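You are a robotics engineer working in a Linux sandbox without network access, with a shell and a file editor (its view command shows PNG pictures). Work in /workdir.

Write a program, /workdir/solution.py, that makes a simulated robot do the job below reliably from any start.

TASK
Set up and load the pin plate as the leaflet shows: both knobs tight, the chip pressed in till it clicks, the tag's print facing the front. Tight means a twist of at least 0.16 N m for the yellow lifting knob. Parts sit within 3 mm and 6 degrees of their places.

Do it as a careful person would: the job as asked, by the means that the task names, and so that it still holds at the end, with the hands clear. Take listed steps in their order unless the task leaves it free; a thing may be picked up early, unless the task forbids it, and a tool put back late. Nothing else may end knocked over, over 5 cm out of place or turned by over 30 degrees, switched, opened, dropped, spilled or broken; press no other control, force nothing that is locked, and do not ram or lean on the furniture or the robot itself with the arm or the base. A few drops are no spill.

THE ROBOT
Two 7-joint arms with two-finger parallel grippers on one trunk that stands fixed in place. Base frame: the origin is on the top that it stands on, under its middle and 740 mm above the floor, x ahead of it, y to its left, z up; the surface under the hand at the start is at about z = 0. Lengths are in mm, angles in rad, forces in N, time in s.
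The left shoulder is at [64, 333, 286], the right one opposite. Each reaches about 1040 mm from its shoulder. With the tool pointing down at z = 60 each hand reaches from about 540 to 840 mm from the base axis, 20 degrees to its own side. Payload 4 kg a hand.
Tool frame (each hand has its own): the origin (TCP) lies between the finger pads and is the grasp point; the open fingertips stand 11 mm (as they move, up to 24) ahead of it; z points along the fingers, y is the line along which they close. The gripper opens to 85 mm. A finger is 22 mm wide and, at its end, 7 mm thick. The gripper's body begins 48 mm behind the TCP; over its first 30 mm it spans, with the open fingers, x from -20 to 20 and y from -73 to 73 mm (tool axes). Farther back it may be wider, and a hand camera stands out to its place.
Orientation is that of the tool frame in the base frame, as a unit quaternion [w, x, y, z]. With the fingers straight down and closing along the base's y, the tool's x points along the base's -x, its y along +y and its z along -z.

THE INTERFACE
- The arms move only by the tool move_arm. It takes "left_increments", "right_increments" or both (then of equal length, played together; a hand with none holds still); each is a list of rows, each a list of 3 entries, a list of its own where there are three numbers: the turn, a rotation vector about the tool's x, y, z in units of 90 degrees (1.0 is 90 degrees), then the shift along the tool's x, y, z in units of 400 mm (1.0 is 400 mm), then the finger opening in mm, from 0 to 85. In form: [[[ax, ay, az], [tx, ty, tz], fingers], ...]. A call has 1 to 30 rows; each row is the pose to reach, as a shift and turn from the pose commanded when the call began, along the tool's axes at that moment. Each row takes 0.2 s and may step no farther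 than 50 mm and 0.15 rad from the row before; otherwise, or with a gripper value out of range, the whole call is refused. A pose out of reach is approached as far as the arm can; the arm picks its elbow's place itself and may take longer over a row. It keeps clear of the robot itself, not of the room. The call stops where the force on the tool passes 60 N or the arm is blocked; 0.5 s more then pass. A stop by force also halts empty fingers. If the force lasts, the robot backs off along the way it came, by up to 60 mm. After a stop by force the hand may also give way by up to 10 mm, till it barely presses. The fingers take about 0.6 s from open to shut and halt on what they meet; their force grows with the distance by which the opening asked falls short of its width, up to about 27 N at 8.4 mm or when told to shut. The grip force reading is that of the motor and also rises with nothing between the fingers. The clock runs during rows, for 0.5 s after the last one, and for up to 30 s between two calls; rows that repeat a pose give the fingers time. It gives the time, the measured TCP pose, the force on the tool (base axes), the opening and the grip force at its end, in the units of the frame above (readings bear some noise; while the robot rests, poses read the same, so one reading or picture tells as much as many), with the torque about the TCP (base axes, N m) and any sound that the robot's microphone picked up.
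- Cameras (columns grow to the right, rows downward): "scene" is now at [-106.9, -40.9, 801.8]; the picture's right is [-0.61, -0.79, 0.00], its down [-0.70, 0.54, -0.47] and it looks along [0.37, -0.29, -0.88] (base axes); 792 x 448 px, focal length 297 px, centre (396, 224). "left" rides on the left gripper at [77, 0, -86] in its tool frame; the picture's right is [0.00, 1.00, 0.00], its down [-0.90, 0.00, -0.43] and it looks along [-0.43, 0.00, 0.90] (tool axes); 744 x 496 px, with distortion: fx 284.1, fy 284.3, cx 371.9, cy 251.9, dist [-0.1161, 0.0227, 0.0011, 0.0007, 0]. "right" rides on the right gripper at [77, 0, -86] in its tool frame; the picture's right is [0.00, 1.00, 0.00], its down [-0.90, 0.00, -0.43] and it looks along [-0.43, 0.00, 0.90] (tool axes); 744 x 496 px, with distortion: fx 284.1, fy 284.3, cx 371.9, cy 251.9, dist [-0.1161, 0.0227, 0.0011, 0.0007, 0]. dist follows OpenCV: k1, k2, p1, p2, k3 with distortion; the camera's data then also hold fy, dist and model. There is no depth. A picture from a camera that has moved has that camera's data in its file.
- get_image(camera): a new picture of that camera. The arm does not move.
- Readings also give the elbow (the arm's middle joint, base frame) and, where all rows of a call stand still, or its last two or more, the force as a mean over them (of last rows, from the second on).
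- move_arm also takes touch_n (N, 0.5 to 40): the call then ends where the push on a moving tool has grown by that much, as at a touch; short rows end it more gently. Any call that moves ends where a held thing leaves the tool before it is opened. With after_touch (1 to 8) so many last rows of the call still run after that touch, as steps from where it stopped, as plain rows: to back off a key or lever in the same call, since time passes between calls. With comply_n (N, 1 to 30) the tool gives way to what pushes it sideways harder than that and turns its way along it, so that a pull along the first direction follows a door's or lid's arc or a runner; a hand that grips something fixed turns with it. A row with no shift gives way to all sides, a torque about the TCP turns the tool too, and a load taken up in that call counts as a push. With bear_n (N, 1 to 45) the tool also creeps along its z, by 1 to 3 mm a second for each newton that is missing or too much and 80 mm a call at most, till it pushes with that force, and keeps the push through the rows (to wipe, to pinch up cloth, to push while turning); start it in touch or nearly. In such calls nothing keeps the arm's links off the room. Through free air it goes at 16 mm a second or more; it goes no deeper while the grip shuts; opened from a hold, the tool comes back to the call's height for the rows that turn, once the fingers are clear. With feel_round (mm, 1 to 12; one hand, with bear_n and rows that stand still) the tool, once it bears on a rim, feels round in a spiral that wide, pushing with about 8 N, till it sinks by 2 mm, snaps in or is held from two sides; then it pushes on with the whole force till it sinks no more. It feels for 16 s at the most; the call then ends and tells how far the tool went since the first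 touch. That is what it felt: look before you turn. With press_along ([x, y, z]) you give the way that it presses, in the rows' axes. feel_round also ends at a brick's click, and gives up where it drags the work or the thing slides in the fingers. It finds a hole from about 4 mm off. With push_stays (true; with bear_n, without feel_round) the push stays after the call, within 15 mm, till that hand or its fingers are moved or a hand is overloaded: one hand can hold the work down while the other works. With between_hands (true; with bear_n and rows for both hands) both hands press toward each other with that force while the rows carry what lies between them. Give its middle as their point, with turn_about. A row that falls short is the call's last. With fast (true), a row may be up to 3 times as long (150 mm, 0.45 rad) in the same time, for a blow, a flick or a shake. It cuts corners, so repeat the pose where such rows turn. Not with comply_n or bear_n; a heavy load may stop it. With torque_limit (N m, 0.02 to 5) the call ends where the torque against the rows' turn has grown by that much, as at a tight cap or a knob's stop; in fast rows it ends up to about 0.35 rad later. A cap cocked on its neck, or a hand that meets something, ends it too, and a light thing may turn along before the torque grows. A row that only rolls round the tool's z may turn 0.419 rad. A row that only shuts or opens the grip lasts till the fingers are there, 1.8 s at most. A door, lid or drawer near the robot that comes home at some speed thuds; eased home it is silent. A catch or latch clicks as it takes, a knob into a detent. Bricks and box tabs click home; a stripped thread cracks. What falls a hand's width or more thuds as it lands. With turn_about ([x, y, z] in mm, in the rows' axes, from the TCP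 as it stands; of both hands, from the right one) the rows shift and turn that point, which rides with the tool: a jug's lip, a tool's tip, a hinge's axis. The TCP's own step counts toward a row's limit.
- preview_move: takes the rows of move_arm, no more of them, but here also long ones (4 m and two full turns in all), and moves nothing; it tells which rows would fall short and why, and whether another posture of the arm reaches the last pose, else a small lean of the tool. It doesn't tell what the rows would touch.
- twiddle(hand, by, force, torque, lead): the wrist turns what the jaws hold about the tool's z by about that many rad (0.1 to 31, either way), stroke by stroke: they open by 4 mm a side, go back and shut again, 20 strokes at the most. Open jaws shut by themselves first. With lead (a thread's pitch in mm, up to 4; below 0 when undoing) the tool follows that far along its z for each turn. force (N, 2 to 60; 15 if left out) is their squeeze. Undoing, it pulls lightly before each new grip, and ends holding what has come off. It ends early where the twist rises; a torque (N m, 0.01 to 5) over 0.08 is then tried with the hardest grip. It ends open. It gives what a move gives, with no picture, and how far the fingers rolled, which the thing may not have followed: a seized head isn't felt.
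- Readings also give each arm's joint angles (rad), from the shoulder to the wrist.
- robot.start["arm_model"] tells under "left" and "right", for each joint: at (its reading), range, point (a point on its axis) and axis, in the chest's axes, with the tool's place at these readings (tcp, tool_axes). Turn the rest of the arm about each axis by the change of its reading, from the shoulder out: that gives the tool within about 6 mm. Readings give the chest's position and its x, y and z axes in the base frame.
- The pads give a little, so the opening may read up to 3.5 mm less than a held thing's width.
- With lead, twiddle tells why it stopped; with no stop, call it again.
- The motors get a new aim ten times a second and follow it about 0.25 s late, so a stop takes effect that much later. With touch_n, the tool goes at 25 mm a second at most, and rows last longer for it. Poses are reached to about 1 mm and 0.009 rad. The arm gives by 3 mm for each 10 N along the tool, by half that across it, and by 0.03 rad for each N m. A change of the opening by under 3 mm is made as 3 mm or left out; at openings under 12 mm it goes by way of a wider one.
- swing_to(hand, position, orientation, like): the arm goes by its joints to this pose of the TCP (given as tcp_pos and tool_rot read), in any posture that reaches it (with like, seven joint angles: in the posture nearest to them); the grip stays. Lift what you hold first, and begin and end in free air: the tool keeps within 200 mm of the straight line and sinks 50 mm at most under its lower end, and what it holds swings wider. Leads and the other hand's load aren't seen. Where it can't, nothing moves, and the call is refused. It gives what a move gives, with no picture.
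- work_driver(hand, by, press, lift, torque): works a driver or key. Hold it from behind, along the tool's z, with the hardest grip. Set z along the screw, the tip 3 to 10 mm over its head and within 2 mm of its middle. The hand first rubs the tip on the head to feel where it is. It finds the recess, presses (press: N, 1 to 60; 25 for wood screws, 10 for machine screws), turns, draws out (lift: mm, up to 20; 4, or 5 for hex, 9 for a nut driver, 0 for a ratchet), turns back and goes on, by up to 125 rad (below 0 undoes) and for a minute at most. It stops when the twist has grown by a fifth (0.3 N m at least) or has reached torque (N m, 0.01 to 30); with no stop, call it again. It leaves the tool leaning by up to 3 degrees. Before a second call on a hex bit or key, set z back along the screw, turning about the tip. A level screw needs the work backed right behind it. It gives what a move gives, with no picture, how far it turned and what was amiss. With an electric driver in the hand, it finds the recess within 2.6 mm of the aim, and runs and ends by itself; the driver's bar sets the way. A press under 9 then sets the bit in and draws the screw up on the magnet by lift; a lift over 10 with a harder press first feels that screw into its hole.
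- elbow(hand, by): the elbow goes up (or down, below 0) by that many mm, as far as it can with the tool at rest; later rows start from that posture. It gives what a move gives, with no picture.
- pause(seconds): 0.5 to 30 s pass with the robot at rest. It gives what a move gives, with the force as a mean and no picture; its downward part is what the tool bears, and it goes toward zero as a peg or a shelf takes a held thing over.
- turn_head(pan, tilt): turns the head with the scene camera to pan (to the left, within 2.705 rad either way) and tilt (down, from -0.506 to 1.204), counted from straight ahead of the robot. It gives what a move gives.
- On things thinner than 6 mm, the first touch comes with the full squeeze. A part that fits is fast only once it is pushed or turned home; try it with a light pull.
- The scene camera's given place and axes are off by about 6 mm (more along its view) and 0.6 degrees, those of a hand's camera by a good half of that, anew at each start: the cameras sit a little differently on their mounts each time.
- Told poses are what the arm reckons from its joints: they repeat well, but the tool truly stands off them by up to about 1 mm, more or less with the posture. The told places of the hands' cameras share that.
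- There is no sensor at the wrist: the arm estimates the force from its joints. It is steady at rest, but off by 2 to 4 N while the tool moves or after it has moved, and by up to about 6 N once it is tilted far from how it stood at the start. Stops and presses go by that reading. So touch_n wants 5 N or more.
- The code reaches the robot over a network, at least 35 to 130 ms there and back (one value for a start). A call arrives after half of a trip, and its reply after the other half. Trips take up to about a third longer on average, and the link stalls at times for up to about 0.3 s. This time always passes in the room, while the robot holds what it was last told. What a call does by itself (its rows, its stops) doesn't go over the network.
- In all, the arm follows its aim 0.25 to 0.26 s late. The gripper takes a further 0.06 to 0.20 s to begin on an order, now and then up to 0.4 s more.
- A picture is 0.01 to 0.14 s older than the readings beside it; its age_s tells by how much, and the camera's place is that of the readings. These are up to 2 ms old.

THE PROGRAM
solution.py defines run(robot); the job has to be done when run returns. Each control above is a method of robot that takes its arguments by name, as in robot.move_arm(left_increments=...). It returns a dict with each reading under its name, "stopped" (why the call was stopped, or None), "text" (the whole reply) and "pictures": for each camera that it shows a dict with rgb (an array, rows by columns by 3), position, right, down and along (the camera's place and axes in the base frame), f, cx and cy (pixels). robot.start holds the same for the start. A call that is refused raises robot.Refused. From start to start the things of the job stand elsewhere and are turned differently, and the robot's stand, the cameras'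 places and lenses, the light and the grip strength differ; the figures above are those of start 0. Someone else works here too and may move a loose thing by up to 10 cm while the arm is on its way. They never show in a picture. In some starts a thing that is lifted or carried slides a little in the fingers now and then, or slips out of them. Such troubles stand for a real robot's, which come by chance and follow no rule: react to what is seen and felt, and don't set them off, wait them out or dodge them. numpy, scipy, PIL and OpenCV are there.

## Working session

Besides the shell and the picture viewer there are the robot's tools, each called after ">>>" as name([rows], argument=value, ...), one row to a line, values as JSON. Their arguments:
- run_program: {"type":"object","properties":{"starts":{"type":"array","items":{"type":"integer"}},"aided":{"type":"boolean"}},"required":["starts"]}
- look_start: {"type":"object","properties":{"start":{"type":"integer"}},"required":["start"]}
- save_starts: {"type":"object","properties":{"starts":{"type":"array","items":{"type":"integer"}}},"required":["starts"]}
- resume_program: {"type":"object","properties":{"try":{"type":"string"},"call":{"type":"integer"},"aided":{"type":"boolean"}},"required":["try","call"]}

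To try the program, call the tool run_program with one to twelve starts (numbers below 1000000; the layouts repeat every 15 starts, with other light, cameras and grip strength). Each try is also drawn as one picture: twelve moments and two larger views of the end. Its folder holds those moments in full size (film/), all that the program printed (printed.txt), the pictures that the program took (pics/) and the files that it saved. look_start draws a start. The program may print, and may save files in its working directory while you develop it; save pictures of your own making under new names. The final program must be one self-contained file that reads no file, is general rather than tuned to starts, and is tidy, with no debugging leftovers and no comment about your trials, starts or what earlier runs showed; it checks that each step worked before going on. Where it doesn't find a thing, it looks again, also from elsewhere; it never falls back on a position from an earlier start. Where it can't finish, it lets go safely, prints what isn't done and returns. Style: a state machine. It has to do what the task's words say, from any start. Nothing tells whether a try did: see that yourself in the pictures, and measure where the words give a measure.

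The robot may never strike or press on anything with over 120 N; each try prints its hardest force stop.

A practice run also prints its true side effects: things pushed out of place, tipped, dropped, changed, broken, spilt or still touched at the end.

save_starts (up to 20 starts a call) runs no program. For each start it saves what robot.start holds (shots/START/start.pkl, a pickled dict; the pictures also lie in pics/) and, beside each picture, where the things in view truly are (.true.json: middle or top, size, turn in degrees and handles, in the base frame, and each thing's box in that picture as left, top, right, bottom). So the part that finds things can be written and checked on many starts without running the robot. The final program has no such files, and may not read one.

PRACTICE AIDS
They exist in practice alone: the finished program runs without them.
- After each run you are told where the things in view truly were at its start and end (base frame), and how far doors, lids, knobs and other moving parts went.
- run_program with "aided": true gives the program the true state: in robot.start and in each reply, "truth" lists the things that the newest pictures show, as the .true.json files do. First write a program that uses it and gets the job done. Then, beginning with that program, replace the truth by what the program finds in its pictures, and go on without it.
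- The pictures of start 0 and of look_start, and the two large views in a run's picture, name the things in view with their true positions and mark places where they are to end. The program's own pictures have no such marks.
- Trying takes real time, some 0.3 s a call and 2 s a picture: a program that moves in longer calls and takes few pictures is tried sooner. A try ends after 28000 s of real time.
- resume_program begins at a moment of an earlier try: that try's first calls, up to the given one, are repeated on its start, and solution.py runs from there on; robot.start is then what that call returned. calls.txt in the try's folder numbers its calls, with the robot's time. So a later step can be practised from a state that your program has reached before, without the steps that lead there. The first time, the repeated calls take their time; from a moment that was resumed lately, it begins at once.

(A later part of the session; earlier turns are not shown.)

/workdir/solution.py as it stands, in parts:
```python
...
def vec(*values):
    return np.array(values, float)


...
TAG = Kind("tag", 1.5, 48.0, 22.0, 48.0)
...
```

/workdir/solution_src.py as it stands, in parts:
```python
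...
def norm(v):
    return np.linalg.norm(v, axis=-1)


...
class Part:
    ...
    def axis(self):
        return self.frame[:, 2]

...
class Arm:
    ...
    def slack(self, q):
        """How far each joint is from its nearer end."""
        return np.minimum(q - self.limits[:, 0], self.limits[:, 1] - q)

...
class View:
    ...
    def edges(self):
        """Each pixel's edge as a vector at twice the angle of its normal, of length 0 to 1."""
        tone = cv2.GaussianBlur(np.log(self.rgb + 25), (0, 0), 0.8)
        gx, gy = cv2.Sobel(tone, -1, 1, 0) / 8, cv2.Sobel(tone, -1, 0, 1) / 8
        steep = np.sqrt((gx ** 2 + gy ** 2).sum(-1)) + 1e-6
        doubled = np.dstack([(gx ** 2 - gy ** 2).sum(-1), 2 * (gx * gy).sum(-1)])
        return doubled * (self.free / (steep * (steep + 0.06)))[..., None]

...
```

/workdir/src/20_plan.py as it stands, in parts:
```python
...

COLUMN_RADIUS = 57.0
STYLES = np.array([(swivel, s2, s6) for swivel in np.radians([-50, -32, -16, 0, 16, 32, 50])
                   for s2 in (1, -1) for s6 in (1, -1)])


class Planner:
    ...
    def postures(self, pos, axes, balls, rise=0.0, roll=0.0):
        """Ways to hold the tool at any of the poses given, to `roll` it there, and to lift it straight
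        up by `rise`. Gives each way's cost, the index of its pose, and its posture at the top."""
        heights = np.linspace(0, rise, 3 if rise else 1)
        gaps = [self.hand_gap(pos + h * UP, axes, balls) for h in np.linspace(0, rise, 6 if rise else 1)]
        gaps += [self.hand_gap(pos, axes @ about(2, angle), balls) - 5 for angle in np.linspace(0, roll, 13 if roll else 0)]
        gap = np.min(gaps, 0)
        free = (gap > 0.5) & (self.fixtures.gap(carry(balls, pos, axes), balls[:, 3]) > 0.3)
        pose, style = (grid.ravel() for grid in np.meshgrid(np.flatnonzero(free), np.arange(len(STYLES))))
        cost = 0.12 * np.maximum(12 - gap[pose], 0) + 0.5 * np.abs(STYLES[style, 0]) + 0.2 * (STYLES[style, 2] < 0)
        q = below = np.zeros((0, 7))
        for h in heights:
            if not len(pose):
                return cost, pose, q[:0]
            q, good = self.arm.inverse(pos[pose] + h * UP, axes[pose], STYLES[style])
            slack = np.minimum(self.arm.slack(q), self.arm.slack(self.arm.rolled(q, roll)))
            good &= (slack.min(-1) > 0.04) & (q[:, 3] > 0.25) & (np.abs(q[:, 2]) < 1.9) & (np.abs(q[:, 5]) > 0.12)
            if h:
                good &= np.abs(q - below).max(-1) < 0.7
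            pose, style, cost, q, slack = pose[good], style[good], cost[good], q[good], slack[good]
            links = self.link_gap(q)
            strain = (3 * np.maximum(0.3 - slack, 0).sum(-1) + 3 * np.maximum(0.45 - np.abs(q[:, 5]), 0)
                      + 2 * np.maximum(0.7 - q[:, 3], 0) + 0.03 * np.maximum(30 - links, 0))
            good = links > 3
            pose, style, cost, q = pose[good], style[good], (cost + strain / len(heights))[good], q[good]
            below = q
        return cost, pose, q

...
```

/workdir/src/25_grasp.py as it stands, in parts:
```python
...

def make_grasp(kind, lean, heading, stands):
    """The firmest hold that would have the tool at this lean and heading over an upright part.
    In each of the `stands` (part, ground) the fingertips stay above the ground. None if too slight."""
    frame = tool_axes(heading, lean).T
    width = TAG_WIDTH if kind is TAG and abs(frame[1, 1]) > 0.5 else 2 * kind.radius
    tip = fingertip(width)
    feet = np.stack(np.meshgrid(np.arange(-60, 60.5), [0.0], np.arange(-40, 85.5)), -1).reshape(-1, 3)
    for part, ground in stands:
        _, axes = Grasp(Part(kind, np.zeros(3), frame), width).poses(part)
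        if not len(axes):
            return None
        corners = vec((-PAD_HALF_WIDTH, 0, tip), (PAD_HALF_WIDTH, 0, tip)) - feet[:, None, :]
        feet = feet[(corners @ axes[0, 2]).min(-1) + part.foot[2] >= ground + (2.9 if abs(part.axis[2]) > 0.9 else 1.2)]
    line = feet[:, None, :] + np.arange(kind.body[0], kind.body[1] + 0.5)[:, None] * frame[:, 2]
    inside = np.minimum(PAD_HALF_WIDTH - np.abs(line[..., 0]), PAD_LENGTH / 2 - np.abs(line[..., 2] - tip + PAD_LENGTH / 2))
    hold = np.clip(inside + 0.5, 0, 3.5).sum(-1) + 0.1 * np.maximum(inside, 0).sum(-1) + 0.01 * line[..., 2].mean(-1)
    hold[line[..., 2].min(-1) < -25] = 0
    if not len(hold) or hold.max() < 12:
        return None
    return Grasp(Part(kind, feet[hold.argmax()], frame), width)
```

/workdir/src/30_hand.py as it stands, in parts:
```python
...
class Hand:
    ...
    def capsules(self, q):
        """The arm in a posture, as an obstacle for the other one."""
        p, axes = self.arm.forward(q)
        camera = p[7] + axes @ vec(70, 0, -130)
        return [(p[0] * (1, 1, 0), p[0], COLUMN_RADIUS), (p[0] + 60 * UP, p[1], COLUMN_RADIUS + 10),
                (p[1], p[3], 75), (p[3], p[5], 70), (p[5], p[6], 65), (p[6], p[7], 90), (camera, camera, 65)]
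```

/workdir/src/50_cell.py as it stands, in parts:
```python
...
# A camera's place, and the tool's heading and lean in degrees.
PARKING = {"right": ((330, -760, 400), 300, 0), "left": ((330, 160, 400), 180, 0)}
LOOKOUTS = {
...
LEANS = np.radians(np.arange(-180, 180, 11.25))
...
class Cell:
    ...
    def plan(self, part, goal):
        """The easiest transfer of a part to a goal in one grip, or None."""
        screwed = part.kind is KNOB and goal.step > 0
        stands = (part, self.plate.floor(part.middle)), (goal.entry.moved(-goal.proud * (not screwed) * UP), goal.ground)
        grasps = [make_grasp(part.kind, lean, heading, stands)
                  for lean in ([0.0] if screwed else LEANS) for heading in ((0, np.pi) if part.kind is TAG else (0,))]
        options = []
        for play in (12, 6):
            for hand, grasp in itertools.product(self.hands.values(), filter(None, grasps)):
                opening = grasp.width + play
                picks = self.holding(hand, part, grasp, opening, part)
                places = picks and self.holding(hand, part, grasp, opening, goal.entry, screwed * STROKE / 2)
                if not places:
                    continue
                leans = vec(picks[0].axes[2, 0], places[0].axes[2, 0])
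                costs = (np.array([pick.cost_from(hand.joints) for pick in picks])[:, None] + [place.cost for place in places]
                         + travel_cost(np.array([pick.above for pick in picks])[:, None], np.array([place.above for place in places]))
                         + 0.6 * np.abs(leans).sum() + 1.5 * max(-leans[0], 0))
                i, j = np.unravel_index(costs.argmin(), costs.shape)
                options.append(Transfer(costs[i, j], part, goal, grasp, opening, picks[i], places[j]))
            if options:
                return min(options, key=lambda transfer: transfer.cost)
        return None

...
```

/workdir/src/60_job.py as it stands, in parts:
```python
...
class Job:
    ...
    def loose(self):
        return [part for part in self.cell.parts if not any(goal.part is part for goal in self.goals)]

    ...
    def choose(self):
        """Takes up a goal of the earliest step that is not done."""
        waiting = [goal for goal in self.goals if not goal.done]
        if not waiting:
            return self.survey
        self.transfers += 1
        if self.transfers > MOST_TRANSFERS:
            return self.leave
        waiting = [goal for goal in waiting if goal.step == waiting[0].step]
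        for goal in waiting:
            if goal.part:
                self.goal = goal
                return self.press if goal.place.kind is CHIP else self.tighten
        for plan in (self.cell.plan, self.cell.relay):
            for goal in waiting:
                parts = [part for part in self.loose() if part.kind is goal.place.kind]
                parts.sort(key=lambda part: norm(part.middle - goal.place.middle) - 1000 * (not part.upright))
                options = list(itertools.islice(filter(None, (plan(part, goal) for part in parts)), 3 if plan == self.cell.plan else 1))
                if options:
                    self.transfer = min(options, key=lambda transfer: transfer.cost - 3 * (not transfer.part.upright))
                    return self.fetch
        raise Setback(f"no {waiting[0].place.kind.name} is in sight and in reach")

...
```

```bash
cd /workdir && python3 - <<'EOF'
def sub(p,a,b):
    s=open(p).read();assert s.count(a)==1,(p,a,s.count(a));open(p,'w').write(s.replace(a,b))
sub('src/20_plan.py',"good &= (slack.min(-1) > 0.04) & (q[:, 3] > 0.25)","good &= (slack > LEAST_SLACK).all(-1) & (q[:, 3] > 0.25)")
sub('src/20_plan.py',"COLUMN_RADIUS = 57.0\n","COLUMN_RADIUS = 57.0\n# Close to the right arm's base there is work that needs the elbow fully bent.\nLEAST_SLACK = vec(0.04, 0.04, 0.04, 0.0, 0.04, 0.04, 0.04)\n")
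sub('src/20_plan.py',"""            strain = (3 * np.maximum(0.3 - slack, 0).sum(-1) + 3 * np.maximum(0.45 - np.abs(q[:, 5]), 0)
""","""            strain = (np.interp(slack, (0, 0.05, 0.3), (4, 0.75, 0)).sum(-1) + 3 * np.maximum(0.45 - np.abs(q[:, 5]), 0)
""")
sub('src/30_hand.py',"(p[1], p[3], 75), (p[3], p[5], 70)","(p[1], p[3], 62), (p[3], p[5], 62)")
sub('src/50_cell.py','"right": ((330, -760, 400), 300, 0)','"right": ((120, -770, 420), 270, 0)')
sub('src/50_cell.py',"""        grasps = [make_grasp(part.kind, lean, heading, stands)
                  for lean in ([0.0] if screwed else LEANS) for heading in ((0, np.pi) if part.kind is TAG else (0,))]
        options = []
        for play in (12, 6):
""","""        # A tag that stands is taken by its faces, one that lies by its edges.
        headings = (0.0,) if part.kind is not TAG else vec(0, np.pi) + np.pi / 2 * (abs(part.frame[2, 0]) < 0.5)
        options = []
        for play, shy in ((12, 0), (6, 0), (6, 8)):
            grasps = [make_grasp(part.kind, lean, heading, stands, shy) for lean in ([0.0] if screwed else LEANS) for heading in headings]
""")
sub('src/25_grasp.py',"def make_grasp(kind, lean, heading, stands):","def make_grasp(kind, lean, heading, stands, shy):")
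sub('src/25_grasp.py',"""    In each of the `stands` (part, ground) the fingertips stay above the ground. None if too slight.\"\"\"""","""    In each of the `stands` (part, ground) the fingertips stay above the ground, and by `shy`
    more where the part is on end. None if the hold is too slight.\"\"\"""")
sub('src/25_grasp.py',"(2.9 if abs(part.axis[2]) > 0.9 else 1.2)","(2.9 + shy if abs(part.axis[2]) > 0.9 else 1.2)")
sub('src/60_job.py',"""        for plan in (self.cell.plan, self.cell.relay):
            for goal in waiting:
                parts = [part for part in self.loose() if part.kind is goal.place.kind]
                parts.sort(key=lambda part: norm(part.middle - goal.place.middle) - 1000 * (not part.upright))
                options = list(itertools.islice(filter(None, (plan(part, goal) for part in parts)), 3 if plan == self.cell.plan else 1))
                if options:
                    self.transfer = min(options, key=lambda transfer: transfer.cost - 3 * (not transfer.part.upright))
                    return self.fetch
""","""        # Parts that do not stand upright need the most room, so they go first.
        for upright, plan, most in ((False, self.cell.plan, 1), (False, self.cell.relay, 1), (True, self.cell.plan, 3), (True, self.cell.relay, 1)):
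            for goal in waiting:
                parts = [part for part in self.loose() if part.kind is goal.place.kind and part.upright == upright]
                parts.sort(key=lambda part: norm(part.middle - goal.place.middle))
                options = list(itertools.islice(filter(None, (plan(part, goal) for part in parts)), most))
                if options:
                    self.transfer = min(options, key=lambda transfer: transfer.cost)
                    return self.fetch
""")
EOF
(OPENBLAS_NUM_THREADS=1 python3 dev/t26.py 0 8 > /tmp/d0.txt 2>&1 &  OPENBLAS_NUM_THREADS=1 python3 dev/t26.py 2 1 > /tmp/d1.txt 2>&1; wait); cat /tmp/d0.txt /tmp/d1.txt
```

```text
layout 0 20
   pin [ 215. -113.]->[ 132. -339.] right c5.3 open24 pick(l56 h-75) place(l56 h180) foot[-24.   0.  32.] swings 3 4.2s
   pin [ 215. -149.]->[ 166. -319.] left c2.6 open24 pick(l34 h180) place(l34 h-165) foot[-19.   0.  37.] swings 4 4.5s
   pin [ 251. -113.]->[ 166. -358.] left c3.1 open24 pick(l-11 h-45) place(l-11 h30) foot[ 7.  0. 40.] swings 2 4.6s
   pin [ 286. -633.]->[ 140. -418.] right c3.1 open24 pick(l45 h-150) place(l45 h165) foot[-22.   0.  35.] swings 4 3.3s
   pin [ 250. -633.]->[ 140. -467.] right c2.2 open24 pick(l45 h-150) place(l45 h180) foot[-22.   0.  35.] swings 3 3.2s
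   pin [ 250. -669.]->[ 183. -443.] right c1.8 open24 pick(l22 h180) place(l22 h150) foot[-14.   0.  39.] swings 2 3.2s
   pin [ 251. -149.]->[ 232. -314.] left c0.8 open24 pick(l0 h165) place(l0 h150) foot[ 0.  0. 39.] swings 3 5.2s
   pin [ 287. -149.]->[ 232. -364.] left c1.4 open24 pick(l11 h-120) place(l11 h-105) foot[-7.  0. 40.] swings 2 4.5s
   pin [ 286. -669.]->[ 224. -443.] right c1.8 open24 pick(l-11 h-75) place(l-11 h-45) foot[ 7.  0. 40.] swings 3 3.6s
   pin [ 287. -113.]->[ 275. -339.] left c1.1 open24 pick(l11 h-165) place(l11 h-135) foot[-7.  0. 40.] swings 3 3.9s
   pin [ 214. -669.]->[ 258. -423.] right c1.8 open24 pick(l-11 h-60) place(l-11 h-15) foot[ 7.  0. 40.] swings 3 2.2s
   pin [ 214. -633.]->[ 258. -462.] right c1.4 open24 pick(l-11 h-45) place(l-11 h-60) foot[ 7.  0. 40.] swings 2 1.1s
   knob [  31. -159.]->[ 201. -261.] left c2.0 open41 pick(l0 h180) place(l0 h-0) foot[ 0.  0. 27.] swings 4 0.8s
      tighten left c0.1 [ 1.5   0.9   0.35  1.16 -0.3   1.13 -2.72]
   tag [ 170. -651.]->[ 133. -513.] right c1.6 open15 pick(l-22 h-90) place(l-22 h-90) foot[14.  0. 40.] swings 3 0.4s
   chip [ 106. -134.]->[ 267. -263.] left c0.9 open36 pick(l0 h135) place(l0 h150) foot[-2.  0. 35.] swings 3 1.5s
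      press left c0.0 [ 1.23  0.93 -0.    1.04  0.    1.17  2.43]
   chip [ 267. -263.]U->[ 354. -428.] RELAY lying left c4.4 open36 pick(l56 h-150) place(l-34 h90) foot[-2.  0. 20.] swings 3 0.8s
   chip [ 354. -428.]L->[ 267. -263.] right c3.4 open36 pick(l-34 h-90) place(l56 h-105) foot[-19.   0.  31.] swings 4 0.2s
      press left c0.0 [ 1.23  0.93 -0.    1.04  0.    1.17  2.69]
   knob [  51. -654.]->[ 201. -521.] right c2.1 open41 pick(l0 h-90) place(l0 h-30) foot[ 0.  0. 27.] swings 4 0.2s
      tighten right c1.1 [-1.83  0.54 -1.2   2.43  0.84  0.69  0.76]
   brass billet [ 344. -317.]->[ 155. -339.] left c2.4 open44 pick(l45 h-105) place(l45 h-120) foot[-35.   0.  47.] swings 3 2.5s
   aluminium billet [ -36. -704.]->[ 155. -443.] right c2.8 open56 pick(l-22 h-105) place(l-22 h-60) foot[22.  0. 53.] swings 3 2.6s
   aluminium billet [287.  39.]->[ 247. -339.] left c2.0 open56 pick(l22 h-150) place(l22 h-120) foot[-22.   0.  53.] swings 3 1.7s
   brass billet [ 344. -739.]->[ 247. -443.] right c2.3 open44 pick(l-11 h-90) place(l-11 h-60) foot[10.  0. 57.] swings 3 1.2s
layout 8 20
   pin [ 214. -213.]->[ 132. -439.] left c3.2 open24 pick(l34 h-165) place(l34 h-150) foot[-19.   0.  37.] swings 3 3.9s
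   pin [ 215. -249.]->[ 166. -419.] left c1.6 open24 pick(l22 h-180) place(l22 h-135) foot[-14.   0.  39.] swings 4 4.2s
   pin [ 287. -249.]->[ 166. -458.] left c2.8 open24 pick(l22 h-120) place(l22 h-105) foot[-14.   0.  39.] swings 2 4.3s
   pin [ 251. -249.]->[ 232. -414.] left c1.5 open24 pick(l11 h-105) place(l11 h-75) foot[-7.  0. 40.] swings 2 4.6s
   pin [ 215. -733.]->[ 141. -518.] right c2.2 open24 pick(l-11 h-45) place(l-11 h-60) foot[ 7.  0. 40.] swings 3 3.3s
   pin [ 286. -213.]->[ 232. -464.] left c1.9 open24 pick(l34 h-165) place(l34 h-105) foot[-19.   0.  37.] swings 4 4.3s
   pin [ 250. -213.]->[ 275. -439.] left c1.8 open24 pick(l34 h-150) place(l34 h-120) foot[-19.   0.  37.] swings 3 4.1s
   pin [ 215. -769.]->[ 184. -543.] right c1.7 open24 pick(l11 h-165) place(l11 h165) foot[-7.  0. 40.] swings 3 3.6s
   pin [ 251. -733.]->[ 141. -568.] right c1.7 open24 pick(l11 h150) place(l11 h165) foot[-7.  0. 40.] swings 2 3.7s
   pin [ 251. -769.]->[ 224. -543.] right c1.1 open24 pick(l11 h-180) place(l11 h165) foot[-7.  0. 40.] swings 2 3.7s
   pin [ 287. -733.]->[ 258. -523.] right c1.5 open24 pick(l11 h150) place(l11 h-180) foot[-7.  0. 40.] swings 2 2.5s
   pin [ 287. -769.]->[ 258. -562.] right c1.2 open24 pick(l0 h150) place(l0 h135) foot[ 0.  0. 39.] swings 3 1.3s
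   chip [ 162. -232.]->[ 267. -363.] left c1.3 open36 pick(l22 h-165) place(l22 h-135) foot[-14.   0.  34.] swings 3 2.0s
SETBACK neither hand can get at the chip
layout 2 20
   pin [ 205. -592.]L->[ 131. -337.] left c4.4 open24 pick(l45 h-85) place(l-45 h15) foot[14.  0. 43.] swings 3 0.2s
   pin [ 286. -147.]->[ 165. -317.] left c1.8 open24 pick(l-11 h30) place(l-11 h30) foot[ 7.  0. 40.] swings 2 4.4s
   pin [ 214. -147.]->[ 165. -357.] left c2.2 open24 pick(l-11 h45) place(l-11 h30) foot[ 7.  0. 40.] swings 2 4.4s
   pin [ 284. -631.]->[ 139. -416.] right c3.2 open24 pick(l45 h-135) place(l45 h165) foot[-22.   0.  35.] swings 4 3.2s
   pin [ 212. -667.]->[ 139. -466.] right c2.2 open24 pick(l22 h180) place(l22 h135) foot[-14.   0.  39.] swings 2 3.3s
   pin [ 284. -667.]->[ 182. -441.] right c1.8 open24 pick(l34 h-165) place(l34 h150) foot[-19.   0.  37.] swings 3 3.4s
   pin [ 214. -111.]->[ 231. -312.] left c0.9 open24 pick(l0 h150) place(l0 h150) foot[ 0.  0. 39.] swings 3 5.1s
   pin [ 286. -111.]->[ 231. -362.] left c1.3 open24 pick(l11 h-165) place(l11 h-135) foot[-7.  0. 40.] swings 2 5.0s
   pin [ 248. -631.]->[ 222. -441.] right c1.7 open24 pick(l-11 h-75) place(l-11 h-45) foot[ 7.  0. 40.] swings 3 4.0s
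   pin [ 250. -147.]->[ 274. -337.] left c1.5 open24 pick(l0 h120) place(l0 h150) foot[ 0.  0. 39.] swings 4 4.6s
   pin [ 248. -667.]->[ 256. -422.] right c1.7 open24 pick(l-11 h-60) place(l-11 h-15) foot[ 7.  0. 40.] swings 3 2.9s
   pin [ 250. -111.]->[ 256. -461.] right c2.0 open24 pick(l-11 h30) place(l-11 h-60) foot[ 7.  0. 40.] swings 3 1.7s
   knob [  42. -197.]->[ 199. -259.] left c2.3 open41 pick(l0 h150) place(l0 h-0) foot[ 0.  0. 27.] swings 5 0.9s
      tighten left c0.1 [ 1.5   0.9   0.35  1.17 -0.3   1.13 -2.72]
   tag [ 168. -649.]->[ 131. -511.] right c1.7 open15 pick(l-22 h-90) place(l-22 h-90) foot[14.  0. 40.] swings 3 0.5s
   chip [ 167. -125.]->[ 265. -261.] left c0.8 open36 pick(l0 h135) place(l0 h135) foot[-2.  0. 35.] swings 3 1.8s
      press left c0.0 [ 1.23  0.93 -0.    1.05  0.    1.16  2.69]
   knob [  68. -675.]->[ 199. -519.] right c2.2 open41 pick(l0 h-90) place(l0 h-30) foot[ 0.  0. 27.] swings 4 0.2s
      tighten right c1.3 [-1.84  0.54 -1.21  2.43  0.85  0.69  0.76]
   brass billet [ 110. -203.]->[ 153. -337.] left c2.4 open44 pick(l45 h-165) place(l45 h-135) foot[-35.   0.  47.] swings 4 2.2s
   aluminium billet [ 316. -536.]->[ 153. -441.] left c2.5 open56 pick(l56 h-105) place(l56 h-135) foot[-40.   0.  38.] swings 3 2.5s
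   aluminium billet [  32. -106.]->[ 245. -337.] left c2.1 open56 pick(l45 h165) place(l45 h-120) foot[-35.   0.  45.] swings 4 1.5s
   brass billet [  46. -773.]->[ 245. -441.] right c2.3 open44 pick(l-11 h-120) place(l-11 h-60) foot[10.  0. 57.] swings 3 1.2s
layout 1 20
   pin [ 215. -163.]->[ 132. -389.] left c4.3 open24 pick(l45 h-120) place(l45 h-150) foot[-22.   0.  35.] swings 2 3.9s
   pin [ 215. -199.]->[ 166. -369.] left c2.2 open24 pick(l34 h-165) place(l34 h-150) foot[-19.   0.  37.] swings 3 4.1s
   pin [ 287. -199.]->[ 166. -409.] left c2.5 open24 pick(l22 h-150) place(l22 h-135) foot[-14.   0.  39.] swings 2 4.2s
   pin [ 213. -683.]->[ 140. -468.] right c2.8 open24 pick(l-22 h-60) place(l-22 h-60) foot[14.  0. 39.] swings 3 3.2s
   pin [ 287. -163.]->[ 232. -364.] left c1.2 open24 pick(l11 h-165) place(l11 h-135) foot[-7.  0. 40.] swings 3 5.1s
   pin [ 251. -199.]->[ 232. -414.] left c1.7 open24 pick(l11 h-105) place(l11 h-75) foot[-7.  0. 40.] swings 2 4.4s
   pin [ 213. -719.]->[ 140. -518.] right c2.0 open24 pick(l-11 h-30) place(l-11 h-60) foot[ 7.  0. 40.] swings 3 3.5s
   pin [ 249. -683.]->[ 183. -493.] right c2.1 open24 pick(l-11 h-45) place(l-11 h-45) foot[ 7.  0. 40.] swings 2 3.5s
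   pin [ 251. -163.]->[ 275. -389.] left c1.4 open24 pick(l22 h-165) place(l22 h-120) foot[-14.   0.  39.] swings 4 4.1s
   pin [ 285. -683.]->[ 223. -493.] right c1.4 open24 pick(l-11 h-90) place(l-11 h-45) foot[ 7.  0. 40.] swings 3 3.5s
   pin [ 249. -719.]->[ 257. -473.] right c1.5 open24 pick(l-11 h-15) place(l-11 h-0) foot[ 7.  0. 40.] swings 2 2.4s
   pin [ 285. -719.]->[ 257. -513.] right c1.3 open24 pick(l-11 h-30) place(l-11 h-60) foot[ 7.  0. 40.] swings 2 1.2s
   chip [ 175. -176.]->[ 266. -313.] left c0.9 open36 pick(l0 h135) place(l0 h135) foot[-2.  0. 35.] swings 3 2.2s
      press left c0.0 [ 1.26  1.07 -0.    0.73  0.    1.34  2.67]
   tag [ 169. -701.]->[ 132. -563.] right c1.2 open15 pick(l-11 h-90) place(l-11 h-90) foot[ 8.  0. 41.] swings 3 0.9s
   knob [  90. -728.]->[ 200. -571.] right c1.0 open41 pick(l0 h-90) place(l0 h-60) foot[ 0.  0. 27.] swings 2 0.8s
      tighten right c0.6 [-1.05  0.31  0.    2.33 -0.    0.5   0.53]
   knob [  40. -234.]->[270. -92.] RELAY left c1.6 open41 pick(l-11 h105) place(l-11 h150) foot[ 4.  0. 28.] swings 3 1.5s
   knob [270. -92.]->[ 200. -311.] left c2.1 open41 pick(l0 h-150) place(l0 h30) foot[ 0.  0. 27.] swings 2 0.2s
      tighten left c0.5 [ 1.35  1.01 -0.    0.87  0.    1.26 -2.66]
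   brass billet [ 195. -833.]->[ 154. -389.] right c3.5 open44 pick(l45 h-150) place(l45 h180) foot[-35.   0.  47.] swings 4 1.7s
   aluminium billet [ 357. -255.]->[ 154. -493.] right c2.2 open56 pick(l34 h-90) place(l34 h180) foot[-28.   0.  50.] swings 2 2.6s
   aluminium billet [   0. -845.]->[ 246. -389.] right c2.9 open56 pick(l34 h180) place(l34 h180) foot[-28.   0.  50.] swings 3 1.2s
   brass billet [  44. -413.]->[ 246. -493.] right c3.3 open44 pick(l56 h90) place(l56 h180) foot[-40.   0.  39.] swings 2 0.7s
```

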